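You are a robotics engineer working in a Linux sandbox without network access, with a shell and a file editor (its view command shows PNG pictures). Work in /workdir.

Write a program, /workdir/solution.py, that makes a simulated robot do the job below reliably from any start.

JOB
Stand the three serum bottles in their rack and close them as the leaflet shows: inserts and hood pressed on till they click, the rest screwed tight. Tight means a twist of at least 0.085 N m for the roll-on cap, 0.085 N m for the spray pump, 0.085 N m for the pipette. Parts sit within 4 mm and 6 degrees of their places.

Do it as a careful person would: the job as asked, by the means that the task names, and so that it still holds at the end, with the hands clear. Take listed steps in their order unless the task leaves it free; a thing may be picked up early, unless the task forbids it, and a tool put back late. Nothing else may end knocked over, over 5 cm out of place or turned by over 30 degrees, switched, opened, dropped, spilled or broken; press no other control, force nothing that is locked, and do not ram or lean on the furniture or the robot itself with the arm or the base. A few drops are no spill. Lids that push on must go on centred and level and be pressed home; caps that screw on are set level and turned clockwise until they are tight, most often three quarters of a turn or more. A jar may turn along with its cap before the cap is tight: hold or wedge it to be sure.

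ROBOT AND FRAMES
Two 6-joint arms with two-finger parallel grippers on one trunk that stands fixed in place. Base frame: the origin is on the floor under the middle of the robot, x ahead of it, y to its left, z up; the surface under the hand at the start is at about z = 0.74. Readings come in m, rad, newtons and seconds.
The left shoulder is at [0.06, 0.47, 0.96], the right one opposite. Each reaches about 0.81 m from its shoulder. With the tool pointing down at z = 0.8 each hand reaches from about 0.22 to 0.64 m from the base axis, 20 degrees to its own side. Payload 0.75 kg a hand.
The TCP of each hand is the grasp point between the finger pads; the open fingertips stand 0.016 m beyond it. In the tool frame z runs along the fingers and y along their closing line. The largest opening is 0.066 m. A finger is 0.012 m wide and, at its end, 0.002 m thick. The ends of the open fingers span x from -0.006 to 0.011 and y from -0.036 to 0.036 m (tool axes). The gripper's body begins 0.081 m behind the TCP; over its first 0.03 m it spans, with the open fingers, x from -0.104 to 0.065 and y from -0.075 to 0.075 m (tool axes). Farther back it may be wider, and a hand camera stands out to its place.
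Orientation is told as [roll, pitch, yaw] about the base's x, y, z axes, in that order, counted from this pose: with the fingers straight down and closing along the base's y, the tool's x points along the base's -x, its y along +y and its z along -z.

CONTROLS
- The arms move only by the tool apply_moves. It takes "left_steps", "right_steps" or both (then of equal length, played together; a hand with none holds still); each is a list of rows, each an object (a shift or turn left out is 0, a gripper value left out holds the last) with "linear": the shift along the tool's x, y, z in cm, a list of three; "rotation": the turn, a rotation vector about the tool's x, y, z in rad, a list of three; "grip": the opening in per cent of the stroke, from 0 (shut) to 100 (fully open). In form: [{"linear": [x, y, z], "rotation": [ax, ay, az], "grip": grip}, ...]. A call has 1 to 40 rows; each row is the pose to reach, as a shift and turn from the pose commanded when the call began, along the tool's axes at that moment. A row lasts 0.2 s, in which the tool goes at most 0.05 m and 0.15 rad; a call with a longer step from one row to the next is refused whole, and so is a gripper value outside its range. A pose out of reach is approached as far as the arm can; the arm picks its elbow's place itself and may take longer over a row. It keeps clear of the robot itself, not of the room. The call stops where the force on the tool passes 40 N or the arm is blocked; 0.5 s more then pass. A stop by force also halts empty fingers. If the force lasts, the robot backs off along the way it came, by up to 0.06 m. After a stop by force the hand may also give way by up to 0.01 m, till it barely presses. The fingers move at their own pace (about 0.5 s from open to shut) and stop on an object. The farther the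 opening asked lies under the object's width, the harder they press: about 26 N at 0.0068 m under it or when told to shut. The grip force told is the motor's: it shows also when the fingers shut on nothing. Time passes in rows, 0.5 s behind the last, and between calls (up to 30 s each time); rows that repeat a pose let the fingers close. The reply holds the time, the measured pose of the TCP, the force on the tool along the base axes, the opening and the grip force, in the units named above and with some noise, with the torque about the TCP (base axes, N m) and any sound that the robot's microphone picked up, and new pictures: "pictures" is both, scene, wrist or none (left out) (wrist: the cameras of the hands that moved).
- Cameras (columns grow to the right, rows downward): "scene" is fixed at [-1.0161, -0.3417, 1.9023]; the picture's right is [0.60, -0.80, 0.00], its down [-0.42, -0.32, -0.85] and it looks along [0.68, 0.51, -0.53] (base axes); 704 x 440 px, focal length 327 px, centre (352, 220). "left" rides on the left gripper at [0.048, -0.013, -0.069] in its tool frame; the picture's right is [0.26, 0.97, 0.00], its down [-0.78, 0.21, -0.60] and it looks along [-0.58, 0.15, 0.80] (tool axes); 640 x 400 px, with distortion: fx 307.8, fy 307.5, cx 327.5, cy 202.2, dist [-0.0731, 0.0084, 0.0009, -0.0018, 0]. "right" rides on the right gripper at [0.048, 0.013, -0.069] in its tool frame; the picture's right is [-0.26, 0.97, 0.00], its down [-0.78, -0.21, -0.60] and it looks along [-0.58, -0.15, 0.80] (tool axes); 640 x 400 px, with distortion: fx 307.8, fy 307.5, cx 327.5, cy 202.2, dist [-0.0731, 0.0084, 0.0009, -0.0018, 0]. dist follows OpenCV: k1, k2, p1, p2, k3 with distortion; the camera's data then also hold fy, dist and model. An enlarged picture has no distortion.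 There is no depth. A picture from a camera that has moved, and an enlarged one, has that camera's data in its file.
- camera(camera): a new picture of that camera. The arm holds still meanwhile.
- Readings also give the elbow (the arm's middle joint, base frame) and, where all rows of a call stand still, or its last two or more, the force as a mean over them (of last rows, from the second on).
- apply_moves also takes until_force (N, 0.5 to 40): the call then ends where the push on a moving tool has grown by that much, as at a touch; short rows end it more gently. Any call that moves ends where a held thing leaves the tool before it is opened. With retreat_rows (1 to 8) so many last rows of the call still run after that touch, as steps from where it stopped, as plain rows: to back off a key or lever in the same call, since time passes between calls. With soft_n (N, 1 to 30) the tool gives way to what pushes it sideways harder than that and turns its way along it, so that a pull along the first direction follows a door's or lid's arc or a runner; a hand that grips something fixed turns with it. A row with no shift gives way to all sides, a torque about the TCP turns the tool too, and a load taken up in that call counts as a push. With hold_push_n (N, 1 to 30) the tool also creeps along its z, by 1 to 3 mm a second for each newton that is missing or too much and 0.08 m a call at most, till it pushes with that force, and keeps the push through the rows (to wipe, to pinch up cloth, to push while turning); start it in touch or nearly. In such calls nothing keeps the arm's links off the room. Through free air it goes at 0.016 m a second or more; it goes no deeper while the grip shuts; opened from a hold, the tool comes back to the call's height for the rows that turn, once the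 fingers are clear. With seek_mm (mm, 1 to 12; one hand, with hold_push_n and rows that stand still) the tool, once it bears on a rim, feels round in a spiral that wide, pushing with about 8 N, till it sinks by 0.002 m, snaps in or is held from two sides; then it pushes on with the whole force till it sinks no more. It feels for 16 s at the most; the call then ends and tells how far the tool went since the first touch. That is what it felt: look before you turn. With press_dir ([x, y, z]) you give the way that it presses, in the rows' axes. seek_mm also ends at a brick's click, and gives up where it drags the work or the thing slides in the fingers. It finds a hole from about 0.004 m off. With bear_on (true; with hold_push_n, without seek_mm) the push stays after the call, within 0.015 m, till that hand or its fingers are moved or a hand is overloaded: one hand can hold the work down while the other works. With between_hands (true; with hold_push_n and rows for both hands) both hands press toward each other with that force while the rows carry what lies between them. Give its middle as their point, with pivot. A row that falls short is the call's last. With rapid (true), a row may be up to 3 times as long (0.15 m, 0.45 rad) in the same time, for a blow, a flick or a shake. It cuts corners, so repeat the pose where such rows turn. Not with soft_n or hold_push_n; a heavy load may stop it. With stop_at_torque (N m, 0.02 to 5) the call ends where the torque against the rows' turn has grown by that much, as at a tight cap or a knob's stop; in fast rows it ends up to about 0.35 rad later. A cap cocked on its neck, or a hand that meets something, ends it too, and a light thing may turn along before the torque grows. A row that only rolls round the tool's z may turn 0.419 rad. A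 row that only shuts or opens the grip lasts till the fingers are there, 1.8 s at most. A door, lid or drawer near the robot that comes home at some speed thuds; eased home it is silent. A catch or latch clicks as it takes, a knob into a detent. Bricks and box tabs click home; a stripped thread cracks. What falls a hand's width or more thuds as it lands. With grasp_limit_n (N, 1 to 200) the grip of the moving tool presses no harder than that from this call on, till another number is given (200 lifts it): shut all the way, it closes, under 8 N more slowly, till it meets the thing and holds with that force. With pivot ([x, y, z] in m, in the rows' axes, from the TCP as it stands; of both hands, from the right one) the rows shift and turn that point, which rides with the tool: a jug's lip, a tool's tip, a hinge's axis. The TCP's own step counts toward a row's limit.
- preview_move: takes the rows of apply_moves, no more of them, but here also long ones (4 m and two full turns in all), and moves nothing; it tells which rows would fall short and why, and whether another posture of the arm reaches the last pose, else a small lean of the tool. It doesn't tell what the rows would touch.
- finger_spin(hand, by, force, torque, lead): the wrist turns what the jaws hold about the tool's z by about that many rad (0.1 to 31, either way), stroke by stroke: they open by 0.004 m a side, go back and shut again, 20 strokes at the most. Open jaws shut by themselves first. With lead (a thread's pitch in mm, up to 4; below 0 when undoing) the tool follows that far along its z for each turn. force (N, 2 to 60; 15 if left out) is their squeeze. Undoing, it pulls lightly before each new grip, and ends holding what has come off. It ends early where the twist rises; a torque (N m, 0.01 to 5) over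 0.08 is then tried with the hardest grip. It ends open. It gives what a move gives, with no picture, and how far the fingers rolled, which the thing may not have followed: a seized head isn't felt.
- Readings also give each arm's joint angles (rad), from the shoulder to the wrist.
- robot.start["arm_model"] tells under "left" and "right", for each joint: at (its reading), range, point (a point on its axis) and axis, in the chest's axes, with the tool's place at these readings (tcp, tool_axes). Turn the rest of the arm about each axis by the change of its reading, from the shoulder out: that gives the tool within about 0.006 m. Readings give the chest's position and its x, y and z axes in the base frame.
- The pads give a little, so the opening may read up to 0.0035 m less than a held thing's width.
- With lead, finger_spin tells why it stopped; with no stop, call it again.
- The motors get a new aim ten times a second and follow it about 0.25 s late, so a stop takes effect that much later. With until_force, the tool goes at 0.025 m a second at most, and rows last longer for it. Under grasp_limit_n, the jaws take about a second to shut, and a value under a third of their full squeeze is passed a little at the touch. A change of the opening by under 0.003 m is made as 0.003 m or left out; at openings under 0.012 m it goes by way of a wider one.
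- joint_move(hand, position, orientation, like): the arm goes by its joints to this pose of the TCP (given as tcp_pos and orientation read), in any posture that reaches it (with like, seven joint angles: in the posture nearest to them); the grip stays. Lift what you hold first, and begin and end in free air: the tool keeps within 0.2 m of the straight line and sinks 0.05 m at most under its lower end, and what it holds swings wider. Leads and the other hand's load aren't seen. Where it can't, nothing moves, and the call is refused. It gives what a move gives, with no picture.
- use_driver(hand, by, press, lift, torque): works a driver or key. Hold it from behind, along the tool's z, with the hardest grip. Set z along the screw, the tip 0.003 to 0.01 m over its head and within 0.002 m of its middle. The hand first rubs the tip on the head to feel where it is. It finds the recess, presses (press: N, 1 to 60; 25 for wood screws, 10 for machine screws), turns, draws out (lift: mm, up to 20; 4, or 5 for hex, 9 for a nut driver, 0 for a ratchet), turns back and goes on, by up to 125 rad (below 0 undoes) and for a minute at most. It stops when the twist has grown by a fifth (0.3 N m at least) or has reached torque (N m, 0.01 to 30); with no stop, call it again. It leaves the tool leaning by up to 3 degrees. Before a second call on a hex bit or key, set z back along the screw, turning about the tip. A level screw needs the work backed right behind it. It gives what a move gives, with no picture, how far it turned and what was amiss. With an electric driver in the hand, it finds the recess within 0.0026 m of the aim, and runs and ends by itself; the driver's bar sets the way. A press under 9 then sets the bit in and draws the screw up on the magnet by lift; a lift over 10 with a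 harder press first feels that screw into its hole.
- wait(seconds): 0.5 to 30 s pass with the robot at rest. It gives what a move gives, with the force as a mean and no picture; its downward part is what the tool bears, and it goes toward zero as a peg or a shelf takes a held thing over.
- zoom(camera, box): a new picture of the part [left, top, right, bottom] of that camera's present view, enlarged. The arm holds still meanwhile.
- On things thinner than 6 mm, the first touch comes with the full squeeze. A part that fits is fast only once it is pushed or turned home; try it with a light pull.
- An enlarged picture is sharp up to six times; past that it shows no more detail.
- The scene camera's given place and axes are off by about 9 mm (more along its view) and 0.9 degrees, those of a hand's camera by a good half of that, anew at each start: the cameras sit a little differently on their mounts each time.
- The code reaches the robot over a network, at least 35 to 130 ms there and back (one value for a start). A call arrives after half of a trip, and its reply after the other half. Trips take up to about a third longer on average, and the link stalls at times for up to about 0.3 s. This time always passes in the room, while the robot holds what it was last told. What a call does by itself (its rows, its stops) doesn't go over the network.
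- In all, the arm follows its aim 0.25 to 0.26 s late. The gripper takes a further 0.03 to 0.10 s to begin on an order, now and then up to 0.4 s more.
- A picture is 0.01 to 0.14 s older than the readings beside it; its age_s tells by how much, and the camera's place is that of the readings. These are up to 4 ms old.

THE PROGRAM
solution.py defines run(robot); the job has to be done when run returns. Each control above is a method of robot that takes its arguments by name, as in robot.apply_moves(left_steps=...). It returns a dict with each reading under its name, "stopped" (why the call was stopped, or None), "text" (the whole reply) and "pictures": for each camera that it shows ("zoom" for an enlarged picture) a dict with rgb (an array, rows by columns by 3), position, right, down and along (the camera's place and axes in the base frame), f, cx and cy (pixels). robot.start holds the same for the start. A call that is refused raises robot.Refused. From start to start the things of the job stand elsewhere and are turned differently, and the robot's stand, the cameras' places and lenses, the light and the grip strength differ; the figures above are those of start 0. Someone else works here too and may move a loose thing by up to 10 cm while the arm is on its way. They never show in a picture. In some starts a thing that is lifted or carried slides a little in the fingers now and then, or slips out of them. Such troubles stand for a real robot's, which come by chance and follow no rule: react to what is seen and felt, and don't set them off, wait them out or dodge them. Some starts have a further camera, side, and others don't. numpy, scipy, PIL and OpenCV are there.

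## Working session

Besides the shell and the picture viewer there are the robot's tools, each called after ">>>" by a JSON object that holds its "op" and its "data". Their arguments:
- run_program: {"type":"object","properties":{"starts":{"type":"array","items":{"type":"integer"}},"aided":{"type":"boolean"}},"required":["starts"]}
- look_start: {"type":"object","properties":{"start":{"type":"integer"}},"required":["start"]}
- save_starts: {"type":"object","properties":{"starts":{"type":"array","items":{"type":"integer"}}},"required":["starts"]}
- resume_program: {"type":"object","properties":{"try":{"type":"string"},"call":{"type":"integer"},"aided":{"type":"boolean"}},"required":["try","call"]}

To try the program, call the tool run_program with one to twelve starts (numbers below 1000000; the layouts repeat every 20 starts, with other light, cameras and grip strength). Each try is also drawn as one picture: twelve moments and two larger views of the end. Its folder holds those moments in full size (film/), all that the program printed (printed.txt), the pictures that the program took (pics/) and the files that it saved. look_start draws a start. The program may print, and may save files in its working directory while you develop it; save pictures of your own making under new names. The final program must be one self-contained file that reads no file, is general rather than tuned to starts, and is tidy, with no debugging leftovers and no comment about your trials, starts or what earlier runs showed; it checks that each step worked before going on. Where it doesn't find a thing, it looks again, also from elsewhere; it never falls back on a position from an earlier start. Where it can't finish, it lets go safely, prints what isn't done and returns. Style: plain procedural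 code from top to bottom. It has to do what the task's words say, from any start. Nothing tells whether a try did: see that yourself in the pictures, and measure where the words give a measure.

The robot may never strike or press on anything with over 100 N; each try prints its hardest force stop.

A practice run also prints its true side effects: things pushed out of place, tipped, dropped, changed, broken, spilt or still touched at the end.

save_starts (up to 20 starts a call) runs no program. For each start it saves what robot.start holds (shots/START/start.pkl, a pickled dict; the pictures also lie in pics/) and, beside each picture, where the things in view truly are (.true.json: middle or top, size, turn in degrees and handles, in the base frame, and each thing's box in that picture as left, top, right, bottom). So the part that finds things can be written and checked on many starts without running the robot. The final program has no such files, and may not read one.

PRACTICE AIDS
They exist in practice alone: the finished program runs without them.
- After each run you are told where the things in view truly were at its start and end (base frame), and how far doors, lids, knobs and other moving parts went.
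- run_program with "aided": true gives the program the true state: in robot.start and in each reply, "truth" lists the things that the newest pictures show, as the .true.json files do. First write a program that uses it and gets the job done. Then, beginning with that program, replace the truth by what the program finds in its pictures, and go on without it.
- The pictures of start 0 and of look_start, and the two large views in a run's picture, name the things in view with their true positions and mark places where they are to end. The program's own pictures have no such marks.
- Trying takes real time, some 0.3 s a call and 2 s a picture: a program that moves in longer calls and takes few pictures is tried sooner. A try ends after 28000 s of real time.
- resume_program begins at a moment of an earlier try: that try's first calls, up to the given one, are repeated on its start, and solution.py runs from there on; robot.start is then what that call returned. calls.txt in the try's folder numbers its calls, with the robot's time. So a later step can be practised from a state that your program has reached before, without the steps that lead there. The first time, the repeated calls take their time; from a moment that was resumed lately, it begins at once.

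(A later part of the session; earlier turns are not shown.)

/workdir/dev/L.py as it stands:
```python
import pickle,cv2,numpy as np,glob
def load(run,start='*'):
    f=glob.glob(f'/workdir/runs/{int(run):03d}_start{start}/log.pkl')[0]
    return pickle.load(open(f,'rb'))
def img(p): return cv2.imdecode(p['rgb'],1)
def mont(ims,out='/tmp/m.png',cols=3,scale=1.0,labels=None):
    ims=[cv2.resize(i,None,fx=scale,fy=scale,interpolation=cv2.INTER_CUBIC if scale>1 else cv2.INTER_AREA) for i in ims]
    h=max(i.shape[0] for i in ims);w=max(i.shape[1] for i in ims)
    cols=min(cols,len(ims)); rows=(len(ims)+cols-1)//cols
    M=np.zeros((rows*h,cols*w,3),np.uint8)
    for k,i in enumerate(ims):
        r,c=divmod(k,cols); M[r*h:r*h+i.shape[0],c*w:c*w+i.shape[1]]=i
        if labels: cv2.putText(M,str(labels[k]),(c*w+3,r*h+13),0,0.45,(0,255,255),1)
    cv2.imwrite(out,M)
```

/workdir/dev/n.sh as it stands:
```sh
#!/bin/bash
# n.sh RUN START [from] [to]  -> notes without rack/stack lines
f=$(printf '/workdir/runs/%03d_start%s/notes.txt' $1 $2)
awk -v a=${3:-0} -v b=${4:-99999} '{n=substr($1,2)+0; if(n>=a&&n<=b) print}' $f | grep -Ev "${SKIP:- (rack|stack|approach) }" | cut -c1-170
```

>>> {"op": "run_program", "data": {"starts": [57,58,59,60,61,63,64,67,73,74], "aided": true}}

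```text
start 57: the program ran to its end; ended at 1382 s after 579 calls; force stops 0; side effects: none; picture: runs/033_start57/film.png
truly, at the start (base frame, m): bottle rack middle [0.498, -0.195, 0.757], turned -180.0 degrees; lemon serum bottle middle [0.536, -0.1, 0.776], turned 70.0 degrees; rose serum bottle middle [0.434, -0.078, 0.776], turned 113.0 degrees; turmeric serum bottle middle [0.315, -0.174, 0.776], turned -17.0 degrees; roller ball middle [0.313, -0.098, 0.749], turned -145.0 degrees; roll-on cap middle [0.427, -0.45, 0.753], turned 115.0 degrees; spray pump middle [0.34, -0.239, 0.753], turned 169.0 degrees; pump hood middle [0.439, 0.013, 0.753], turned -54.0 degrees; neck wiper middle [0.291, 0.05, 0.746], turned -169.0 degrees; pipette middle [0.516, -0.015, 0.753], turned 93.0 degrees; pipette block middle [0.46, -0.34, 0.766], turned -90.0 degrees; honey pot middle [0.35, 0.165, 0.766], turned -90.0 degrees; flour pot middle [0.44, 0.165, 0.763], turned -90.0 degrees; juice beaker middle [0.35, 0.245, 0.765], turned -90.0 degrees; cork stopper middle [0.525, 0.165, 0.75], turned -90.0 degrees; strainer middle [0.45, 0.245, 0.75], turned -90.0 degrees
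truly, at the end (base frame, m): bottle rack middle [0.498, -0.195, 0.757], turned -180.0 degrees; lemon serum bottle middle [0.516, -0.04, 0.756], turned -67.0 degrees; rose serum bottle middle [0.499, -0.195, 0.788], turned 90.0 degrees; turmeric serum bottle middle [0.315, -0.174, 0.776], turned -17.0 degrees; roller ball middle [0.313, -0.098, 0.749], turned -145.0 degrees; roll-on cap middle [0.427, -0.45, 0.753], turned 115.0 degrees; spray pump middle [0.34, -0.239, 0.753], turned 169.0 degrees; pump hood middle [0.439, 0.013, 0.753], turned -54.0 degrees; neck wiper middle [0.291, 0.05, 0.746], turned -169.0 degrees; pipette middle [0.542, 0.009, 0.753], turned 62.0 degrees; pipette block middle [0.46, -0.34, 0.766], turned -90.0 degrees; mask board middle [0.475, 0.45, 0.76], turned -90.0 degrees; juice beaker middle [0.35, 0.245, 0.765], turned -90.0 degrees; strainer middle [0.45, 0.245, 0.75], turned -90.0 degrees; honey pot middle [0.35, 0.165, 0.766], turned -90.0 degrees; reamer cone middle [0.55, 0.245, 0.764], turned -90.0 degrees
The lemon has slipped out of the fingers.
The lemon cannot be taken in a way that suits.
The lemon cannot be taken in a way that suits.
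The lemon cannot be taken in a way that suits.
The lemon cannot be taken in a way that suits.
The lemon cannot be taken in a way that suits.
The lemon cannot be taken in a way that suits.
The lemon cannot be taken in a way that suits.
Not done: lemon, turmeric, roller, wiper, cap, pump, hood, pipette

start 58: the program ran to its end; ended at 1432 s after 552 calls; force stops 0; side effects: none; picture: runs/033_start58/film.png
truly, at the start (base frame, m): bottle rack middle [0.468, 0.055, 0.757], turned 178.0 degrees; lemon serum bottle middle [0.308, -0.312, 0.776], turned -6.0 degrees; rose serum bottle middle [0.382, -0.136, 0.776], turned 46.0 degrees; turmeric serum bottle middle [0.36, -0.031, 0.776], turned 40.0 degrees; roll-on cap middle [0.466, -0.166, 0.753], turned 160.0 degrees; spray pump middle [0.303, -0.202, 0.753], turned 137.0 degrees; pump hood middle [0.452, -0.103, 0.753], turned -47.0 degrees; neck wiper middle [0.395, -0.263, 0.746], turned -124.0 degrees; pipette middle [0.516, -0.244, 0.753], turned 29.0 degrees; honey pot middle [0.3, 0.165, 0.766], turned -90.0 degrees; flour pot middle [0.39, 0.165, 0.763], turned -90.0 degrees; pipette block middle [0.41, -0.34, 0.766], turned -90.0 degrees; cork stopper middle [0.475, 0.165, 0.75], turned -90.0 degrees; juice beaker middle [0.3, 0.245, 0.765], turned -90.0 degrees; strainer middle [0.4, 0.245, 0.75], turned -90.0 degrees; reamer cone middle [0.5, 0.245, 0.764], turned -90.0 degrees
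truly, at the end (base frame, m): bottle rack middle [0.468, 0.055, 0.757], turned 178.0 degrees; lemon serum bottle middle [0.308, -0.312, 0.776], turned -6.0 degrees; rose serum bottle middle [0.425, -0.086, 0.756], turned -129.0 degrees; turmeric serum bottle middle [0.36, -0.031, 0.776], turned 40.0 degrees; roller ball middle [0.25, 0.017, 0.749], turned -49.0 degrees; roll-on cap middle [0.466, -0.166, 0.753], turned 160.0 degrees; pump hood middle [0.475, -0.119, 0.753], turned -57.0 degrees; neck wiper middle [0.395, -0.263, 0.746], turned -124.0 degrees; pipette middle [0.516, -0.244, 0.753], turned 29.0 degrees; pipette block middle [0.41, -0.34, 0.766], turned -90.0 degrees; stirring spoon middle [0.28, 0.54, 0.761], turned -90.0 degrees; cut lemon middle [0.275, 0.35, 0.757], turned -90.0 degrees; mask board middle [0.425, 0.45, 0.76], turned -90.0 degrees; spoon rest middle [0.28, 0.545, 0.747], turned -90.0 degrees; juice beaker middle [0.3, 0.245, 0.765], turned -90.0 degrees; strainer middle [0.4, 0.245, 0.75], turned -90.0 degrees
The rose has slipped out of the fingers.
The rose cannot be taken in a way that suits.
The rose cannot be taken in a way that suits.
The rose cannot be taken in a way that suits.
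The rose cannot be taken in a way that suits.
The rose cannot be taken in a way that suits.
The rose cannot be taken in a way that suits.
The rose cannot be taken in a way that suits.
Not done: rose, lemon, turmeric, roller, wiper, cap, pump, hood, pipette

start 59: the program ran to its end; ended at 2080 s after 1223 calls; force stops 0; side effects: none; picture: runs/033_start59/film.png
truly, at the start (base frame, m): bottle rack middle [0.47, -0.22, 0.757], turned -90.0 degrees; lemon serum bottle middle [0.434, -0.064, 0.776], turned 53.0 degrees; rose serum bottle middle [0.513, -0.006, 0.776], turned 110.0 degrees; turmeric serum bottle middle [0.379, -0.157, 0.776], turned -64.0 degrees; roller ball middle [0.429, 0.024, 0.749], turned 134.0 degrees; roll-on cap middle [0.545, -0.323, 0.753], turned 114.0 degrees; spray pump middle [0.321, -0.248, 0.753], turned -67.0 degrees; pump hood middle [0.577, -0.204, 0.753], turned -36.0 degrees; neck wiper middle [0.325, -0.062, 0.746], turned -54.0 degrees; pipette middle [0.366, -0.504, 0.753], turned -57.0 degrees; honey pot middle [0.35, 0.115, 0.766], turned -90.0 degrees; flour pot middle [0.44, 0.115, 0.763], turned -90.0 degrees; juice beaker middle [0.35, 0.195, 0.765], turned -90.0 degrees; cork stopper middle [0.525, 0.115, 0.75], turned -90.0 degrees; strainer middle [0.45, 0.195, 0.75], turned -90.0 degrees; reamer cone middle [0.55, 0.195, 0.764], turned -90.0 degrees
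truly, at the end (base frame, m): bottle rack middle [0.47, -0.22, 0.757], turned -90.0 degrees; lemon serum bottle middle [0.47, -0.16, 0.788], turned 87.0 degrees; rose serum bottle middle [0.47, -0.22, 0.788], turned -92.0 degrees; turmeric serum bottle middle [0.47, -0.28, 0.788], turned -3.0 degrees; roller ball middle [0.47, -0.16, 0.828], turned 142.0 degrees; roll-on cap middle [0.47, -0.16, 0.827], turned -33.0 degrees; spray pump middle [0.47, -0.22, 0.807], turned 173.0 degrees; pump hood middle [0.47, -0.22, 0.842], turned -49.0 degrees; pipette middle [0.47, -0.28, 0.811], turned -43.0 degrees; stirring spoon middle [0.331, 0.49, 0.761], turned -90.0 degrees; spoon rest middle [0.33, 0.495, 0.747], turned -90.0 degrees; pipette block middle [0.46, -0.39, 0.766], turned -90.0 degrees; cut lemon middle [0.325, 0.3, 0.757], turned -90.0 degrees; mask board middle [0.475, 0.4, 0.76], turned -90.0 degrees; juice beaker middle [0.35, 0.195, 0.765], turned -90.0 degrees; paste bowl middle [0.445, 0.64, 0.764], turned -90.0 degrees
The rose has slid too far in the fingers.
The roller is no longer where it was.
All three bottles stand closed in the rack.

start 60: the program ran to its end; ended at 2171 s after 1193 calls; force stops 0; side effects: none; picture: runs/033_start60/film.png
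truly, at the start (base frame, m): bottle rack middle [0.594, -0.198, 0.757], turned 148.0 degrees; lemon serum bottle middle [0.571, 0.103, 0.776], turned -77.0 degrees; rose serum bottle middle [0.456, -0.215, 0.776], turned 6.0 degrees; turmeric serum bottle middle [0.576, -0.033, 0.776], turned 145.0 degrees; roller ball middle [0.435, -0.26, 0.749], turned 10.0 degrees; roll-on cap middle [0.515, -0.024, 0.753], turned 141.0 degrees; spray pump middle [0.399, -0.103, 0.753], turned 169.0 degrees; pump hood middle [0.403, -0.329, 0.753], turned -41.0 degrees; neck wiper middle [0.399, 0.027, 0.746], turned -159.0 degrees; pipette middle [0.653, -0.415, 0.753], turned 30.0 degrees; stirring spoon middle [0.431, 0.54, 0.761], turned -90.0 degrees; spoon rest middle [0.43, 0.545, 0.747], turned -90.0 degrees; paste bowl middle [0.545, 0.69, 0.764], turned -90.0 degrees; round brush middle [0.675, 0.663, 0.81], turned -90.0 degrees; mask board middle [0.575, 0.45, 0.76], turned -90.0 degrees; cut lemon middle [0.425, 0.35, 0.757], turned -90.0 degrees
truly, at the end (base frame, m): bottle rack middle [0.594, -0.198, 0.757], turned 148.0 degrees; lemon serum bottle middle [0.645, -0.23, 0.788], turned -34.0 degrees; rose serum bottle middle [0.594, -0.198, 0.788], turned 57.0 degrees; turmeric serum bottle middle [0.543, -0.167, 0.788], turned -125.0 degrees; roll-on cap middle [0.645, -0.23, 0.827], turned -121.0 degrees; spray pump middle [0.594, -0.198, 0.807], turned 148.0 degrees; pump hood middle [0.594, -0.198, 0.841], turned -105.0 degrees; neck wiper middle [0.543, -0.167, 0.822], turned 179.0 degrees; pipette middle [0.543, -0.167, 0.811], turned 156.0 degrees; stirring spoon middle [0.431, 0.54, 0.761], turned -90.0 degrees; cut lemon middle [0.425, 0.35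, 0.757], turned -90.0 degrees; spoon rest middle [0.43, 0.545, 0.747], turned -90.0 degrees; juice beaker middle [0.45, 0.245, 0.765], turned -90.0 degrees; pipette block middle [0.56, -0.34, 0.766], turned -90.0 degrees; mask board middle [0.575, 0.45, 0.76], turned -90.0 degrees; honey pot middle [0.45, 0.165, 0.766], turned -90.0 degrees
All three bottles stand closed in the rack.

start 61: the program ran to its end; ended at 2032 s after 1188 calls; force stops 0; side effects: none; picture: runs/033_start61/film.png
truly, at the start (base frame, m): bottle rack middle [0.52, -0.011, 0.757], turned 73.0 degrees; lemon serum bottle middle [0.588, -0.155, 0.776], turned -24.0 degrees; rose serum bottle middle [0.407, -0.106, 0.776], turned 147.0 degrees; turmeric serum bottle middle [0.587, -0.282, 0.776], turned 100.0 degrees; roller ball middle [0.342, -0.102, 0.749], turned 142.0 degrees; roll-on cap middle [0.282, -0.232, 0.753], turned -54.0 degrees; spray pump middle [0.389, -0.242, 0.753], turned 140.0 degrees; pump hood middle [0.425, -0.038, 0.753], turned 159.0 degrees; neck wiper middle [0.32, -0.166, 0.746], turned 10.0 degrees; pipette middle [0.372, -0.43, 0.753], turned 55.0 degrees; pipette block middle [0.46, -0.34, 0.766], turned -90.0 degrees; honey pot middle [0.35, 0.165, 0.766], turned -90.0 degrees; flour pot middle [0.44, 0.165, 0.763], turned -90.0 degrees; juice beaker middle [0.35, 0.245, 0.765], turned -90.0 degrees; serum leaflet middle [0.74, -0.256, 0.873], turned -92.0 degrees; strainer middle [0.45, 0.245, 0.75], turned -90.0 degrees
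truly, at the end (base frame, m): bottle rack middle [0.519, -0.011, 0.757], turned 74.0 degrees; lemon serum bottle middle [0.502, -0.068, 0.788], turned -19.0 degrees; rose serum bottle middle [0.52, -0.011, 0.788], turned 72.0 degrees; turmeric serum bottle middle [0.536, 0.047, 0.788], turned 161.0 degrees; roll-on cap middle [0.502, -0.068, 0.827], turned -74.0 degrees; spray pump middle [0.52, -0.011, 0.807], turned 177.0 degrees; pump hood middle [0.52, -0.011, 0.841], turned 141.0 degrees; pipette middle [0.536, 0.047, 0.811], turned 62.0 degrees; cut lemon middle [0.325, 0.35, 0.757], turned -90.0 degrees; pipette block middle [0.46, -0.34, 0.766], turned -90.0 degrees; spoon rest middle [0.33, 0.545, 0.747], turned -90.0 degrees; mask board middle [0.475, 0.45, 0.76], turned -90.0 degrees; juice beaker middle [0.35, 0.245, 0.765], turned -90.0 degrees; strainer middle [0.45, 0.245, 0.75], turned -90.0 degrees; honey pot middle [0.35, 0.165, 0.766], turned -90.0 degrees; paste bowl middle [0.445, 0.69, 0.764], turned -90.0 degrees
All three bottles stand closed in the rack.

start 63: the program ran to its end; ended at 2173 s after 1186 calls; force stops 0; side effects: none; picture: runs/033_start63/film.png
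truly, at the start (base frame, m): bottle rack middle [0.478, -0.208, 0.757], turned 93.0 degrees; lemon serum bottle middle [0.358, -0.113, 0.776], turned -57.0 degrees; rose serum bottle middle [0.343, -0.046, 0.776], turned 147.0 degrees; turmeric serum bottle middle [0.489, 0.075, 0.776], turned -34.0 degrees; roller ball middle [0.572, -0.126, 0.749], turned -150.0 degrees; roll-on cap middle [0.574, -0.216, 0.753], turned 67.0 degrees; spray pump middle [0.378, -0.24, 0.753], turned -82.0 degrees; pump hood middle [0.416, -0.043, 0.753], turned 93.0 degrees; neck wiper middle [0.398, 0.108, 0.746], turned 178.0 degrees; pipette middle [0.494, -0.012, 0.753], turned -115.0 degrees; honey pot middle [0.35, 0.165, 0.766], turned -90.0 degrees; flour pot middle [0.44, 0.165, 0.763], turned -90.0 degrees; juice beaker middle [0.35, 0.245, 0.765], turned -90.0 degrees; cork stopper middle [0.525, 0.165, 0.75], turned -90.0 degrees; strainer middle [0.45, 0.245, 0.75], turned -90.0 degrees; pipette block middle [0.46, -0.34, 0.766], turned -90.0 degrees
truly, at the end (base frame, m): bottle rack middle [0.478, -0.208, 0.757], turned 93.0 degrees; lemon serum bottle middle [0.481, -0.268, 0.788], turned 0.0 degrees; rose serum bottle middle [0.478, -0.208, 0.788], turned 91.0 degrees; turmeric serum bottle middle [0.475, -0.148, 0.788], turned 0.0 degrees; roll-on cap middle [0.481, -0.268, 0.827], turned 103.0 degrees; spray pump middle [0.478, -0.208, 0.807], turned 176.0 degrees; pump hood middle [0.478, -0.208, 0.841], turned 82.0 degrees; neck wiper middle [0.475, -0.148, 0.822], turned 141.0 degrees; pipette middle [0.475, -0.148, 0.811], turned 126.0 degrees; stirring spoon middle [0.331, 0.54, 0.761], turned -90.0 degrees; cut lemon middle [0.325, 0.35, 0.757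], turned -90.0 degrees; spoon rest middle [0.33, 0.545, 0.747], turned -90.0 degrees; pipette block middle [0.46, -0.34, 0.766], turned -90.0 degrees; mask board middle [0.475, 0.45, 0.76], turned -90.0 degrees; juice beaker middle [0.35, 0.245, 0.765], turned -90.0 degrees; strainer middle [0.45, 0.245, 0.75], turned -90.0 degrees
The cap is no longer where it was.
All three bottles stand closed in the rack.

start 64: the program ran to its end; ended at 2178 s after 1168 calls; force stops 0; side effects: none; picture: runs/033_start64/film.png
truly, at the start (base frame, m): bottle rack middle [0.438, -0.201, 0.757], turned 103.0 degrees; lemon serum bottle middle [0.401, 0.107, 0.776], turned -173.0 degrees; rose serum bottle middle [0.582, -0.175, 0.776], turned -65.0 degrees; turmeric serum bottle middle [0.321, -0.072, 0.776], turned -49.0 degrees; roller ball middle [0.276, -0.02, 0.749], turned 99.0 degrees; roll-on cap middle [0.487, -0.062, 0.753], turned 114.0 degrees; spray pump middle [0.571, -0.268, 0.753], turned -55.0 degrees; pump hood middle [0.577, 0.002, 0.753], turned -47.0 degrees; neck wiper middle [0.312, -0.182, 0.746], turned 7.0 degrees; pipette middle [0.522, -0.445, 0.753], turned 87.0 degrees; honey pot middle [0.35, 0.165, 0.766], turned -90.0 degrees; pipette block middle [0.46, -0.34, 0.766], turned -90.0 degrees; flour pot middle [0.44, 0.165, 0.763], turned -90.0 degrees; juice beaker middle [0.35, 0.245, 0.765], turned -90.0 degrees; cork stopper middle [0.525, 0.165, 0.75], turned -90.0 degrees; strainer middle [0.45, 0.245, 0.75], turned -90.0 degrees
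truly, at the end (base frame, m): bottle rack middle [0.438, -0.201, 0.757], turned 103.0 degrees; lemon serum bottle middle [0.451, -0.259, 0.788], turned -80.0 degrees; rose serum bottle middle [0.438, -0.201, 0.788], turned -79.0 degrees; turmeric serum bottle middle [0.424, -0.142, 0.788], turned 10.0 degrees; roll-on cap middle [0.451, -0.259, 0.827], turned 83.0 degrees; spray pump middle [0.438, -0.201, 0.807], turned 93.0 degrees; pump hood middle [0.438, -0.201, 0.841], turned -52.0 degrees; pipette middle [0.424, -0.142, 0.811], turned 78.0 degrees; stirring spoon middle [0.331, 0.54, 0.761], turned -90.0 degrees; spoon rest middle [0.33, 0.545, 0.747], turned -90.0 degrees; pipette block middle [0.46, -0.34, 0.766], turned -90.0 degrees; mask board middle [0.475, 0.45, 0.76], turned -90.0 degrees; juice beaker middle [0.35, 0.245, 0.765], turned -90.0 degrees; strainer middle [0.45, 0.245, 0.75], turned -90.0 degrees; honey pot middle [0.35, 0.165, 0.766], turned -90.0 degrees; paste bowl middle [0.445, 0.69, 0.764], turned -90.0 degrees
All three bottles stand closed in the rack.

start 67: the program ran to its end; ended at 2272 s after 1223 calls; force stops 0; side effects: none; picture: runs/033_start67/film.png
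truly, at the start (base frame, m): bottle rack middle [0.57, -0.235, 0.757], turned -87.0 degrees; lemon serum bottle middle [0.44, -0.201, 0.776], turned -62.0 degrees; rose serum bottle middle [0.531, 0.057, 0.776], turned 154.0 degrees; turmeric serum bottle middle [0.592, -0.005, 0.776], turned -41.0 degrees; roller ball middle [0.496, -0.264, 0.749], turned 144.0 degrees; roll-on cap middle [0.417, -0.457, 0.753], turned 102.0 degrees; spray pump middle [0.428, -0.103, 0.753], turned -65.0 degrees; pump hood middle [0.671, -0.231, 0.753], turned 151.0 degrees; neck wiper middle [0.501, -0.136, 0.746], turned 101.0 degrees; pipette middle [0.675, -0.305, 0.753], turned 28.0 degrees; pipette block middle [0.56, -0.39, 0.766], turned -90.0 degrees; honey pot middle [0.45, 0.115, 0.766], turned -90.0 degrees; juice beaker middle [0.45, 0.195, 0.765], turned -90.0 degrees; flour pot middle [0.54, 0.115, 0.763], turned -90.0 degrees; cut lemon middle [0.425, 0.3, 0.757], turned -90.0 degrees; strainer middle [0.55, 0.195, 0.75], turned -90.0 degrees
truly, at the end (base frame, m): bottle rack middle [0.57, -0.235, 0.757], turned -87.0 degrees; lemon serum bottle middle [0.567, -0.175, 0.788], turned 0.0 degrees; rose serum bottle middle [0.57, -0.235, 0.788], turned -88.0 degrees; turmeric serum bottle middle [0.573, -0.295, 0.788], turned 90.0 degrees; roller ball middle [0.567, -0.175, 0.828], turned 143.0 degrees; roll-on cap middle [0.567, -0.175, 0.827], turned -91.0 degrees; spray pump middle [0.57, -0.235, 0.807], turned -138.0 degrees; pump hood middle [0.57, -0.235, 0.841], turned 154.0 degrees; neck wiper middle [0.573, -0.295, 0.822], turned 130.0 degrees; pipette middle [0.573, -0.295, 0.811], turned -95.0 degrees; stirring spoon middle [0.431, 0.49, 0.761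], turned -90.0 degrees; spoon rest middle [0.43, 0.495, 0.747], turned -90.0 degrees; cut lemon middle [0.425, 0.3, 0.757], turned -90.0 degrees; pipette block middle [0.56, -0.39, 0.766], turned -90.0 degrees; mask board middle [0.575, 0.4, 0.76], turned -90.0 degrees; juice beaker middle [0.45, 0.195, 0.765], turned -90.0 degrees
All three bottles stand closed in the rack.

start 73: the program ran to its end; ended at 1987 s after 1086 calls; force stops 0; side effects: none; picture: runs/033_start73/film.png
truly, at the start (base frame, m): bottle rack middle [0.47, -0.17, 0.757], turned -90.0 degrees; lemon serum bottle middle [0.346, -0.404, 0.776], turned 173.0 degrees; rose serum bottle middle [0.55, -0.019, 0.776], turned -32.0 degrees; turmeric serum bottle middle [0.367, -0.184, 0.776], turned -89.0 degrees; roller ball middle [0.337, 0.02, 0.749], turned 174.0 degrees; roll-on cap middle [0.553, -0.157, 0.753], turned -8.0 degrees; spray pump middle [0.377, -0.277, 0.753], turned 2.0 degrees; pump hood middle [0.565, -0.309, 0.753], turned 110.0 degrees; pipette middle [0.291, -0.26, 0.753], turned -72.0 degrees; pipette block middle [0.46, -0.34, 0.766], turned -90.0 degrees; honey pot middle [0.35, 0.165, 0.766], turned -90.0 degrees; flour pot middle [0.44, 0.165, 0.763], turned -90.0 degrees; juice beaker middle [0.35, 0.245, 0.765], turned -90.0 degrees; cork stopper middle [0.525, 0.165, 0.75], turned -90.0 degrees; strainer middle [0.45, 0.245, 0.75], turned -90.0 degrees; reamer cone middle [0.55, 0.245, 0.764], turned -90.0 degrees
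truly, at the end (base frame, m): bottle rack middle [0.47, -0.17, 0.757], turned -90.0 degrees; lemon serum bottle middle [0.47, -0.11, 0.788], turned -93.0 degrees; rose serum bottle middle [0.47, -0.17, 0.788], turned -92.0 degrees; turmeric serum bottle middle [0.47, -0.23, 0.788], turned -3.0 degrees; roller ball middle [0.47, -0.11, 0.828], turned -133.0 degrees; roll-on cap middle [0.47, -0.11, 0.827], turned -57.0 degrees; spray pump middle [0.47, -0.17, 0.807], turned 176.0 degrees; pump hood middle [0.47, -0.17, 0.841], turned -70.0 degrees; neck wiper middle [0.47, -0.23, 0.822], turned 123.0 degrees; pipette middle [0.47, -0.23, 0.811], turned -42.0 degrees; stirring spoon middle [0.33, 0.54, 0.761], turned -90.0 degrees; cut lemon middle [0.325, 0.351, 0.757], turned -90.0 degrees; pipette block middle [0.46, -0.34, 0.766], turned -90.0 degrees; spoon rest middle [0.33, 0.545, 0.747], turned -90.0 degrees; mask board middle [0.475, 0.45, 0.76], turned -90.0 degrees; juice beaker middle [0.35, 0.245, 0.765], turned -90.0 degrees
The lemon has slipped out of the fingers.
The roller has slipped out of the fingers.
All three bottles stand closed in the rack.

start 74: the program ran to its end; ended at 2379 s after 1328 calls; force stops 0; side effects: none; picture: runs/033_start74/film.png
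truly, at the start (base frame, m): bottle rack middle [0.623, -0.153, 0.757], turned 116.0 degrees; lemon serum bottle middle [0.647, -0.017, 0.776], turned -96.0 degrees; rose serum bottle middle [0.46, 0.086, 0.776], turned -35.0 degrees; turmeric serum bottle middle [0.616, 0.082, 0.776], turned -51.0 degrees; roller ball middle [0.415, 0.029, 0.749], turned -115.0 degrees; roll-on cap middle [0.486, 0.029, 0.753], turned 163.0 degrees; spray pump middle [0.461, -0.252, 0.753], turned 153.0 degrees; pump hood middle [0.647, -0.392, 0.753], turned 20.0 degrees; neck wiper middle [0.474, -0.106, 0.746], turned 4.0 degrees; pipette middle [0.405, -0.035, 0.753], turned 2.0 degrees; honey pot middle [0.45, 0.165, 0.766], turned -90.0 degrees; pipette block middle [0.56, -0.34, 0.766], turned -90.0 degrees; juice beaker middle [0.45, 0.245, 0.765], turned -90.0 degrees; flour pot middle [0.54, 0.165, 0.763], turned -90.0 degrees; strainer middle [0.55, 0.245, 0.75], turned -90.0 degrees; cut lemon middle [0.425, 0.35, 0.757], turned -90.0 degrees
truly, at the end (base frame, m): bottle rack middle [0.623, -0.153, 0.757], turned 116.0 degrees; lemon serum bottle middle [0.649, -0.207, 0.788], turned -67.0 degrees; rose serum bottle middle [0.623, -0.153, 0.788], turned -64.0 degrees; turmeric serum bottle middle [0.596, -0.099, 0.788], turned -66.0 degrees; roll-on cap middle [0.649, -0.207, 0.827], turned 161.0 degrees; spray pump middle [0.623, -0.153, 0.807], turned -169.0 degrees; pump hood middle [0.623, -0.153, 0.841], turned -27.0 degrees; pipette middle [0.596, -0.099, 0.811], turned -165.0 degrees; stirring spoon middle [0.431, 0.54, 0.761], turned -90.0 degrees; cut lemon middle [0.425, 0.35, 0.757], turned -90.0 degrees; spoon rest middle [0.43, 0.545, 0.747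], turned -90.0 degrees; juice beaker middle [0.45, 0.245, 0.765], turned -90.0 degrees; pipette block middle [0.56, -0.34, 0.766], turned -90.0 degrees; mask board middle [0.575, 0.45, 0.76], turned -90.0 degrees; honey pot middle [0.45, 0.165, 0.766], turned -90.0 degrees
All three bottles stand closed in the rack.
```

```bash
cd /workdir; dev/n.sh 33 57 | cut -c1-150 | tail -60 | head -50; echo; dev/n.sh 33 58 | cut -c1-150 | head -40; cat dev/S.py
```

```text
#447 relay lemon inf None None
#447 direct lemon inf None False
#447 relay lemon inf None None
#456 inspect lemon 0.85 0.99 [529.0,-76.2,757.4]
#456 relay lemon inf None None
#456 direct lemon inf None False
#456 relay lemon inf None None
#465 inspect lemon 0.86 0.99 [528.6,-76.4,757.8]
#465 relay lemon inf None None
#465 direct lemon inf None False
#465 relay lemon inf None None
#474 inspect lemon 0.86 0.99 [528.8,-76.3,758.3]
#474 relay lemon inf None None
#474 direct lemon inf None False
#474 relay lemon inf None None
#474 TROUBLE the lemon cannot be taken in a way that suits 
#477 STEP lemon
#486 inspect lemon 0.88 0.99 [528.9,-76.3,758.0]
#486 relay lemon inf None None
#486 direct lemon inf None False
#486 relay lemon inf None None
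#496 inspect lemon 0.87 0.99 [528.8,-76.5,757.9]
#496 relay lemon inf None None
#496 direct lemon inf None False
#496 relay lemon inf None None
#506 inspect lemon 0.85 0.99 [528.8,-75.9,757.6]
#506 relay lemon inf None None
#506 direct lemon inf None False
#506 relay lemon inf None None
#515 inspect lemon 0.90 0.98 [528.9,-76.2,757.7]
#515 relay lemon inf None None
#515 direct lemon inf None False
#515 relay lemon inf None None
#525 inspect lemon 0.88 0.99 [528.7,-76.5,758.2]
#525 relay lemon inf None None
#525 direct lemon inf None False
#525 relay lemon inf None None
#525 TROUBLE the lemon cannot be taken in a way that suits 
#528 STEP lemon
#537 inspect lemon 0.86 0.99 [528.8,-76.4,757.7]
#537 relay lemon inf None None
#537 direct lemon inf None False
#537 relay lemon inf None None
#546 inspect lemon 0.83 0.99 [529.3,-75.8,756.9]
#546 relay lemon inf None None
#546 direct lemon inf None False
#546 relay lemon inf None None
#556 inspect lemon 0.89 0.99 [529.3,-75.8,758.2]
#556 relay lemon inf None None
#556 direct lemon inf None False

#138 STEP rose
#149 inspect rose 0.84 1.00 [383.7,-133.0,740.4]
#149 direct rose 2.03 left -38.0
#149 relay rose 0.80 right [303.0,75.0,740.4]
#161 held rose 31.0 0.89 [-1.0,0.0,-0.7,-8.1]
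#162 TROUBLE the rose has slipped out of the fingers 
#165 STEP rose
#210 inspect rose 0.88 1.00 [404.2,-110.5,757.2]
#210 relay rose inf None None
#210 direct rose inf None False
#210 relay rose inf None None
#219 inspect rose 0.91 1.00 [404.1,-110.7,757.3]
#219 relay rose inf None None
#219 direct rose inf None False
#219 relay rose inf None None
#228 inspect rose 0.86 1.00 [404.1,-111.2,757.3]
#228 relay rose inf None None
#228 direct rose inf None False
#228 relay rose inf None None
#237 inspect rose 0.86 1.00 [403.7,-110.7,757.1]
#237 relay rose inf None None
#237 direct rose inf None False
#237 relay rose inf None None
#246 inspect rose 0.90 1.00 [403.8,-111.1,757.5]
#246 relay rose inf None None
#246 direct rose inf None False
#246 relay rose inf None None
#246 TROUBLE the rose cannot be taken in a way that suits 
#249 STEP rose
#258 inspect rose 0.90 1.00 [403.9,-110.9,757.7]
#258 relay rose inf None None
#258 direct rose inf None False
#258 relay rose inf None None
#268 inspect rose 0.88 1.00 [404.1,-111.2,757.5]
#268 relay rose inf None None
#268 direct rose inf None False
#268 relay rose inf None None
#277 inspect rose 0.88 1.00 [404.1,-110.7,757.4]
#277 relay rose inf None None
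#277 direct rose inf None False
import glob,pickle
for _f in sorted(glob.glob('/workdir/src/[a-y]_*.py')): exec(compile(open(_f).read(),_f,'exec'))
exec(open('/workdir/dev/logger.py').read())
from L import load,img,mont
np.set_printoptions(precision=2,suppress=True,linewidth=200)
NAMES={'bottle rack':'rack','lemon serum bottle':'lemon','rose serum bottle':'rose','turmeric serum bottle':'turmeric','roller ball':'roller','roll-on cap':'cap','spray pump':'pump','pump hood':'hood','neck wiper':'wiper','pipette':'pipette'}
def rundir(run,start='*'): return glob.glob(f'/workdir/runs/{int(run):03d}_start{start}')[0]
def offline(L):
    class R: pass
    r=R(); r.start=dict(L[0][3])
    if 'arm_model' not in r.start: r.start.update({k:v for k,v in load(6,6)[0][3].items() if k in('arm_model',)})
    connect(r)
def state_at(L,i):
    st=L[i][4]; ARM.update({h:dict(a) for h,a in st['arm'].items()}); THINGS.clear(); THINGS.update(st['things']); WORLD['table']=st['table']
def pic_of(L,i,h=None):
    j=i
    while 'right_tcp_pos' not in L[j][3]: j-=1
    take_readings(L[j][3]); ps=L[i][3]['pictures']
    h=h or L[i][2].get('camera') or list(ps)[0]
    p=dict(ps.get('zoom') or ps[h]); p['rgb']=img(p)[:,:,::-1]
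    P=develop(h,p); P['i']=i; return P
def bgr(P): return np.ascontiguousarray((P['image'][:,:,::-1]//16).astype(np.uint8))
def dots(o,px,col=(0,0,255),r=5):
    for p in px:
        if abs(p).max()<5000: cv2.circle(o,tuple((p*8).round().astype(int).tolist()),r,col,-1,cv2.LINE_AA,3)
PAL=np.array([(0,120,0),(230,230,230),(0,0,0),(0,230,255),(200,120,255),(20,70,140),(255,80,0),(128,128,0),(80,80,80)],np.uint8)
def showmap(h):
    v=cv2.applyColorMap(np.clip(h/0.15*255,0,255).astype(np.uint8),cv2.COLORMAP_JET); v[h==0]=0
    return np.ascontiguousarray(v[80:420,60:270].transpose(1,0,2)[::-1,::-1])
def crop(P,cam,pose,name,half=None,size=260,draw=True):
    sh=SHAPES[name]; C=inverse(cam)@pose; c=carry(C,[0,0,sh['height']/2]); px=project(P,c)
    half=(half or max(0.022,sh['height']*0.7))*P['lens'][0,0]/c[2]; k=size/2/half
    o=cv2.warpAffine(bgr(P),np.array([[k,0,size/2-k*px[0]],[0,k,size/2-k*px[1]]]),(size,size),flags=cv2.INTER_CUBIC)
    if draw: dots(o,(project(P,carry(C,shape_edges(sh,inverse(C)[:3,3])[0]))-px)*k+size/2,r=6)
    return o
def scat(series,w=300,h=230,title='',line=False):
    o=np.full((h,w,3),255,np.uint8); xs=np.concatenate([np.ravel(s[0]) for s in series]); ys=np.concatenate([np.ravel(s[1]) for s in series])
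    x0,x1,y0,y1=xs.min(),xs.max()+1e-9,ys.min(),ys.max()+1e-9
    f=lambda x,y:(int(8+(x-x0)/(x1-x0)*(w-16)),int(h-16-(y-y0)/(y1-y0)*(h-36)))
    cv2.line(o,f(0,y0),f(0,y1),(200,200,200)); cv2.line(o,f(x0,0),f(x1,0),(200,200,200))
    for s,c in zip(series,[(200,0,0),(0,0,220),(0,150,0),(0,140,220),(160,0,160),(0,0,0)]*9):
        p=[f(x,y) for x,y in zip(s[0],s[1])]
        for a in p: cv2.circle(o,a,2,c,-1)
        if line: cv2.polylines(o,[np.array(p)],False,c)
    cv2.putText(o,'%s x[%.3g,%.3g] y[%.3g,%.3g]'%(title,x0,x1,y0,y1),(3,12),0,0.38,(0,0,0),1); cv2.rectangle(o,(0,0),(w-1,h-1),(0,0,0))
    return o
exec(open('/workdir/dev/xp.py').read())
def restore(run,st,name='st'):
    L=load(run,st); offline(L); load_state(rundir(run,st)+'/'+name+'.pkl'); return L
def all_pics(L,upto=None,frm=1):
    return [pic_of(L,i) for i in range(frm,upto or len(L)) if L[i][0]=='apply_moves' and L[i][3]['pictures']]
def truths(L,upto=None):
    T={}
    for l in L[:upto]:
        for t in l[3].get('truth') or []:
            if t['name'] in NAMES: T[NAMES[t['name']]]=t
    return T
```

View /workdir/runs/033_start57/film.png

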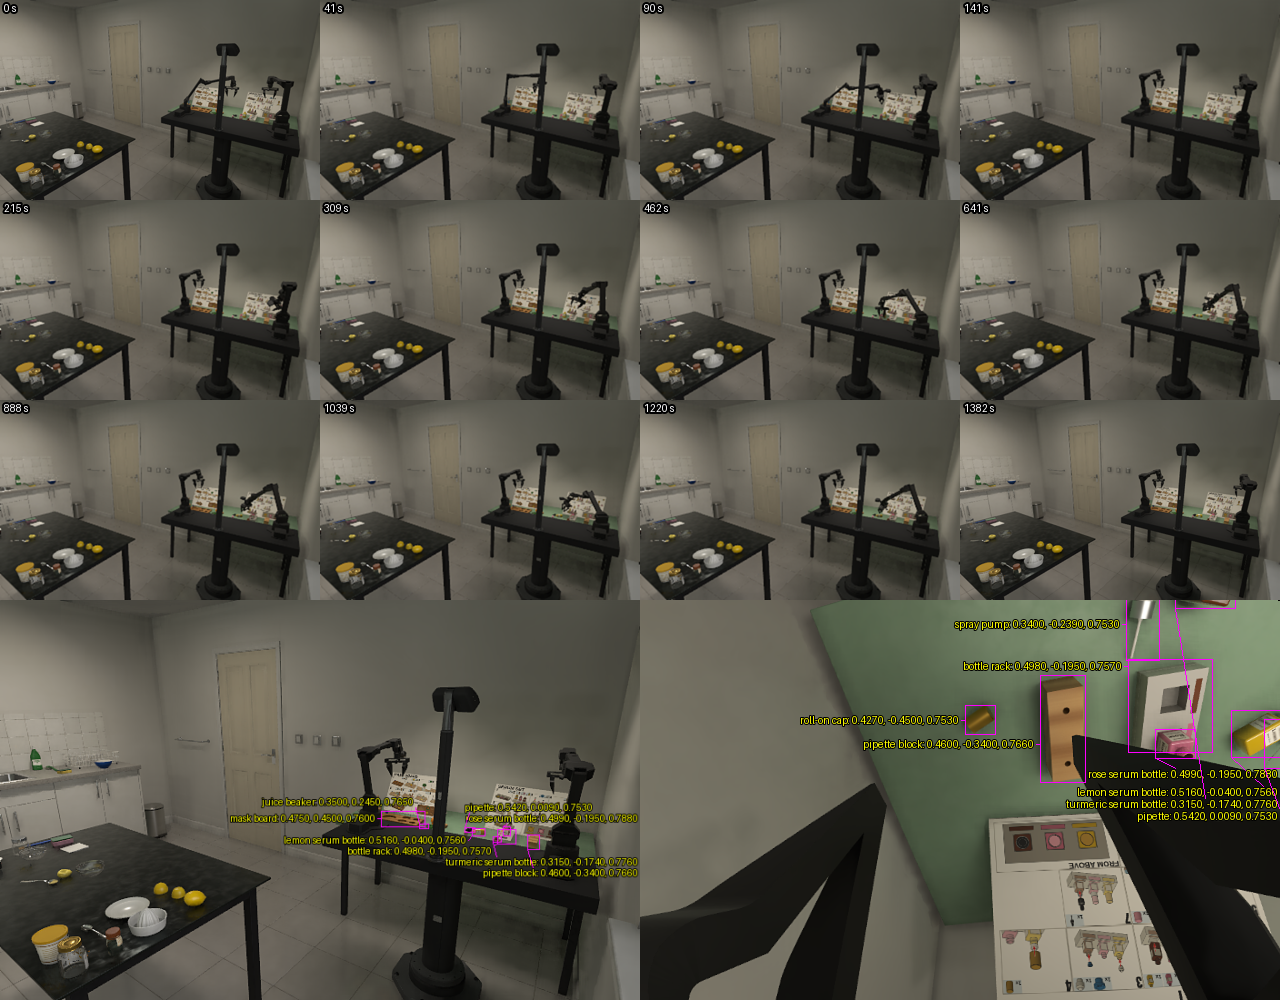

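```bash
cd /workdir && cat src/c_motion.py
```

```text
# -------------------------------------------------------- what is in the way

MAP_CORNER, MAP_STEP, MAP_SIZE = np.array([0.0, -0.9]), 0.003, (330, 600)
MAP_LEVELS = np.arange(0.004, 0.3, 0.008)
MAP_CELLS = np.dstack(np.meshgrid(np.arange(MAP_SIZE[0]), np.arange(MAP_SIZE[1]))) * MAP_STEP + MAP_CORNER


def disc(radius):
    size = 2 * int(round(radius / MAP_STEP)) + 1
    return cv2.getStructuringElement(cv2.MORPH_ELLIPSE, (size, size))


def carve(picture):
    """Marks as empty all the space through which this picture shows bare table."""
    labels = colours(picture)
    light = cv2.GaussianBlur(tints(picture)[..., 2], (0, 0), 1.0)
    slope = np.hypot(*np.gradient(light))
    table = (labels == TABLE) & (slope < 0.012 + 2.5 * np.median(slope[labels == TABLE][::7]))
    table = cv2.morphologyEx(table.astype(np.uint8), cv2.MORPH_OPEN, cv2.getStructuringElement(cv2.MORPH_ELLIPSE, (9, 9)))
    _, patches, sizes, _ = cv2.connectedComponentsWithStats(table)
    table = cv2.erode(table * (sizes[patches, cv2.CC_STAT_AREA] > 1500), np.ones((3, 3), np.uint8))
    for empty, level in zip(WORLD['empty'], MAP_LEVELS):
        empty |= from_above(picture, table, np.r_[MAP_CORNER, WORLD['table'] + level], MAP_STEP, MAP_SIZE, 0)


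def carved_heights():
    """How high things may stand at each cell; what hides the table's far side is taken to lean back."""
    empty = WORLD['empty']
    clear = np.minimum.reduce([empty[k:len(empty) - 3 + k] for k in range(4)]) > 0
    heights = np.where(clear.any(axis=0), MAP_LEVELS[clear.argmax(axis=0)], MAP_LEVELS[-1])
    heights[heights == MAP_LEVELS[0]] = 0
    heights = cv2.morphologyEx(heights, cv2.MORPH_OPEN, np.ones((3, 3), np.uint8))
    bare = cv2.morphologyEx(empty[0], cv2.MORPH_OPEN, disc(0.006))
    _, patches, sizes, _ = cv2.connectedComponentsWithStats(bare)
    bare = (bare > 0) & (sizes[patches, cv2.CC_STAT_AREA] > 1000)
    table = cv2.fillConvexPoly(np.zeros_like(empty[0]), cv2.convexHull(cv2.findNonZero(bare.astype(np.uint8))), 1)
    WORLD['top'] = cv2.erode(table, disc(0.003))
    columns = np.arange(MAP_SIZE[0])
    begun = np.maximum.accumulate(WORLD['top'], axis=1) > 0
    last_bare = np.maximum.accumulate(np.where(bare | ~begun, columns, 0), axis=1)
    leaning = np.where(begun, np.maximum(0.065, 0.015 + 1.7 * MAP_STEP * (columns - last_bare)), 0)
    beside = cv2.dilate(table.max(axis=1, keepdims=True), np.ones((41, 1), np.uint8)) == 0
    at_robot = MAP_CELLS[..., 0] < 0.15
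    return np.where(beside | at_robot, MAP_LEVELS[-1], np.minimum(heights, leaning)).astype(np.float32)


def solid_points(shape, spacing=2.5 * MM):
    """Points all over a thing's surface, in its own frame."""
    mesh = shape['mesh']
    mesh = np.concatenate([mesh[:1] * [0, 0, 1], mesh, mesh[-1:] * [0, 0, 1]])
    rings = np.array([a + (b - a) * u for a, b in zip(mesh, mesh[1:])
                      for u in np.linspace(0, 1, 2 + int(np.linalg.norm(b - a, axis=1).max() / spacing))])
    sides = np.roll(rings, 1, axis=1) - rings
    shares = np.linspace(0, 1, 2 + int(np.linalg.norm(sides, axis=2).max() / spacing))
    points = (rings + sides * shares[:, None, None, None]).reshape(-1, 3)
    return points[np.unique(np.round(points / spacing), axis=0, return_index=True)[1]]


SOLIDS = {name: solid_points(shape) for name, shape in SHAPES.items()}


def cells_of(points):
    index = np.clip((points[..., :2] - MAP_CORNER) / MAP_STEP + 0.5, 0, np.array(MAP_SIZE) - 1).astype(int)
    return index[..., 1], index[..., 0]


def heights_of(names):
    heights = np.zeros(MAP_SIZE[::-1], np.float32)
    for name in names:
        points = carry(THINGS[name], SOLIDS[name])
        np.maximum.at(heights, cells_of(points), points[:, 2] - WORLD['table'])
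    return cv2.morphologyEx(heights, cv2.MORPH_CLOSE, np.ones((3, 3), np.uint8))


def obstacles(leave_out=(), margin=0.003):
    """Height maps, grown by the margin for the fingers and by more for the gripper's body."""
    heights = np.maximum(WORLD['heights'], heights_of(name for name in THINGS if name not in leave_out))
    heights = np.where(heights > 0, heights + margin, 0).astype(np.float32)
    return cv2.dilate(heights, disc(margin)), cv2.dilate(heights, disc(margin + 0.006)) + 0.002


def body_points():
    """Points on the gripper's rail, its cameras and the wrist, in the tool frame."""
    outlines = [(75, [(-17, -76), (17, -76), (17, -98), (-17, -98)]),
                (24, [(17, -84), (44, -80), (56, -69), (67, -80), (54, -92), (17, -132), (-76, -138), (-106, -121),
                      (-101, -95), (-60, -108), (-37, -86)]),
                (40, [(-40, -132), (40, -132), (40, -225), (-40, -225)])]
    points = []
    for half, outline in outlines:
        for a, b in zip(np.array(outline), np.roll(outline, 1, axis=0)):
            points += [(x, y, z) for x, z in np.linspace(a, b, 1 + int(np.linalg.norm(b - a) / 15), endpoint=False)
                       for y in np.linspace(-half, half, 2 + half // 8)]
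    return np.array(points) * MM


BODY = body_points()


def finger_points(width):
    points = []
    for z in np.r_[16:-20:-4, -20:-82:-7] * MM:
        low, high, thick = (np.interp(z, FINGER[:, 0], FINGER[:, k]) for k in (1, 2, 3))
        points += [(x, side * (width / 2 + y), z) for side in (-1, 1)
                   for x in np.linspace(low, high, 5) for y in (0, thick / 2, thick)]
    return np.array(points)


def headroom(poses, maps, fingers, body=BODY):
    """How far the gripper stays above the maps at each tool pose; below zero it touches."""
    poses = np.asarray(poses)
    rooms = []
    for heights, points in zip(maps, (fingers, body)):
        placed = points @ poses[:, :3, :3].transpose(0, 2, 1) + poses[:, None, :3, 3]
        rooms.append((placed[..., 2] - WORLD['table'] - heights[cells_of(placed)]).min(axis=1))
    return np.minimum(*rooms)


def hand_points(hand):
    """The fingers and what they hold, in the tool frame."""
    arm = ARM[hand]
    points = finger_points(arm['width'])
    return np.vstack([points, carry(arm['grip'], SOLIDS[arm['held']][::3])]) if arm['held'] else points


# ------------------------------------------------------------ getting about

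CRUISE = 0.08   # the height at which the hand crosses the table, in case a thing has been moved


def comfortable(hand, q, spare=0.0):
    """Whether the joints are in range, the elbow and the wrist well bent, and the trunk well clear."""
    if q is None or not in_range(q) or q[2] < 0.5 + spare or not 0.28 + spare / 2 < q[4] < JOINT_HIGH[4] - spare / 2:
        return False
    wrist = chain(hand, q)[1]
    return wrist[0] > 0.15 and np.hypot(*wrist[:2]) > 0.24 + 0.2 * spare


def reach(hand, pose, spare=0.0):
    """The joint readings for this true tool pose, with the wrist bent down, or None."""
    options = postures(hand, pose)
    q = options[0] - ARM[hand]['offset'] if options else None
    return q if comfortable(hand, q, spare) else None


def raised(hand, q, height):
    """Joint readings that bring the tool up by this much, drawing it in as far as need be."""
    pose = true_tool(hand, q)
    inward = unit((ARM[hand]['shoulder'] - chain(hand, q)[1]) * [1, 1, 0])
    for draw in (0, 0.02, 0.05, 0.1):
        higher = reach(hand, shifted(pose, UP * height + inward * draw))
        if higher is not None:
            return higher
    return None


def travel(hand, goal, margin=0.012, pace=1.0):
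    """Takes the arm to these joint readings by the lowest way that is clear."""
    if goal is None:
        raise Trouble('the %s arm cannot reach there' % hand)
    start, points = ARM[hand]['q'], hand_points(hand)
    wide, tight = obstacles(margin=margin), obstacles(margin=0)
    rises = sorted(((a, b) for a in (0, 0.03, 0.07, 0.12, 0.2) for b in (0, 0.03, 0.07, 0.12, 0.2)), key=sum)
    best = (np.inf, None)
    for first, last in rises:
        stops = [start] + [raised(hand, q, rise) for q, rise in ((start, first), (goal, last)) if rise] + [goal]
        if any(q is None for q in stops):
            continue
        poses = np.array([true_tool(hand, a + (b - a) * u) for a, b in zip(stops, stops[1:])
                          for u in np.linspace(0, 1, 4 + int(np.abs(b - a).max() / 0.025))])
        moves = [np.linalg.norm(poses[:, :3, 3] - end[:3, 3], axis=1)
                 + 0.1 * np.linalg.norm(poses[:, :3, :3] - end[:3, :3], axis=(1, 2)) for end in poses[[0, -1]]]
        away = np.minimum(*moves)
        room = headroom(poses, tight, points)
        wanted = np.minimum(min(room[0], room[-1]) + 0.3 * away - 0.002, margin)
        lack = max((wanted - room).max(), -headroom(poses, wide, points)[away > 0.05].min(initial=1))
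        between = np.minimum(*(np.linalg.norm(poses[:, :2, 3] - end[:2, 3], axis=1) for end in poses[[0, -1]])) > 0.04
        if (poses[between, 2, :3] @ points.T + poses[between, 2, 3:]).min(initial=9) < WORLD['table'] + CRUISE:
            lack = max(lack, 0.001)
        best = min(best, (lack, stops), key=lambda option: option[0])
        if lack <= 0:
            break
    if best[0] > 0.006:
        raise Trouble('there is no clear way for the %s arm' % hand)
    path = [q for a, b in zip(best[1], best[1][1:]) for q in joint_path(hand, a, b, pace)]
    reply = follow(hand, path)
    if reply['stopped']:
        raise Trouble('the %s arm was stopped on its way: %s' % (hand, reply['stopped']))


def parked(hand):
    return postures(hand, frame(TOOL_DOWN, ARM[hand]['shoulder'] + [0.27, 0.04 * SIDE[hand], 0.13]))[0]


def take_turn(hand):
    """Parks the other arm, so that this one has the table to itself."""
    other = HANDS[1 - HANDS.index(hand)]
    if np.abs(ARM[other]['q'] - parked(other)).max() > 0.1:
        travel(other, parked(other))


def look(hand):
    reply = play(hand, [ARM[hand]['command']], pictures='wrist')
    return develop(hand, reply['pictures'][hand])


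def viewpoints(hand, target, distances, margin, lean=0.7, count=500):
    """Clear joint readings from which the hand's camera sees the target above its fingers."""
    chance, mount = WORLD['chance'], ARM[hand]['mount']
    outward = heading(target - ARM[hand]['shoulder'])
    found = []
    for _ in range(count):
        way = chance.uniform(0, 2 * np.pi)
        tilt = lean * np.sqrt(chance.uniform()) * np.array([np.cos(way), np.sin(way), 0])
        turn = rot(tilt) @ rot_z(outward + chance.uniform(-2.4, 2.4)) @ TOOL_DOWN
        ray = unit(np.array([0.06 * -SIDE[hand], -0.3, 1]))
        place = target - turn @ carry(mount, ray * chance.uniform(*distances))
        q = reach(hand, frame(turn, place), 0.1)
        if q is not None and abs(q[3]) < 1.3 and (turn @ mount[:3, :3] @ ray)[2] < -np.cos(lean + 0.1):
            found.append(q)
    if not found:
        return []
    rooms = headroom([true_tool(hand, q) for q in found], obstacles(margin=margin), hand_points(hand))
    return [q for q, room in zip(found, rooms) if room > margin]


def most_varied(hand, options, count, features):
    """So many of these joint readings, as unlike as can be, in a short order to visit them."""
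    if not options:
        return []
    features = np.array([features(q) for q in options])
    chosen = [int(np.argmin([np.abs(q - ARM[hand]['q']).sum() for q in options]))]
    while len(chosen) < min(count, len(options)):
        chosen.append(int(np.linalg.norm(features[:, None] - features[chosen], axis=2).min(axis=1).argmax()))
    left, tour = [options[k] for k in chosen], [ARM[hand]['q']]
    while left:
        tour.append(left.pop(int(np.argmin([np.abs(q - tour[-1]).sum() for q in left]))))
    return tour[1:]


def pictures_of(hand, target, distances, count, margin=0.015, lean=0.7):
    """Pictures of a place from several sides."""
    options = viewpoints(hand, target, distances, margin, lean)
    pictures = []
    for q in most_varied(hand, options, count, lambda q: unit(true_camera(hand, q)[:3, 3] - target)):
        travel(hand, q)
        pictures.append(look(hand))
    return pictures


def enlarge(picture, place, radius):
    """An enlarged picture of a place that this picture, the hand's latest, shows."""
    point = carry(inverse(camera_of(picture)), place)
    size = np.array(picture['image'].shape[1::-1])
    half = np.clip(radius * picture['lens'][0, 0] / point[2] / size[1], 1 / 10, 1 / 2) * size
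    middle = np.clip(project(picture, point), half, size - half)
    reply = call('zoom', camera=picture['hand'], box=[int(v) for v in (*(middle - half), *(middle + half))])
    return develop(picture['hand'], reply['pictures']['zoom'])
```

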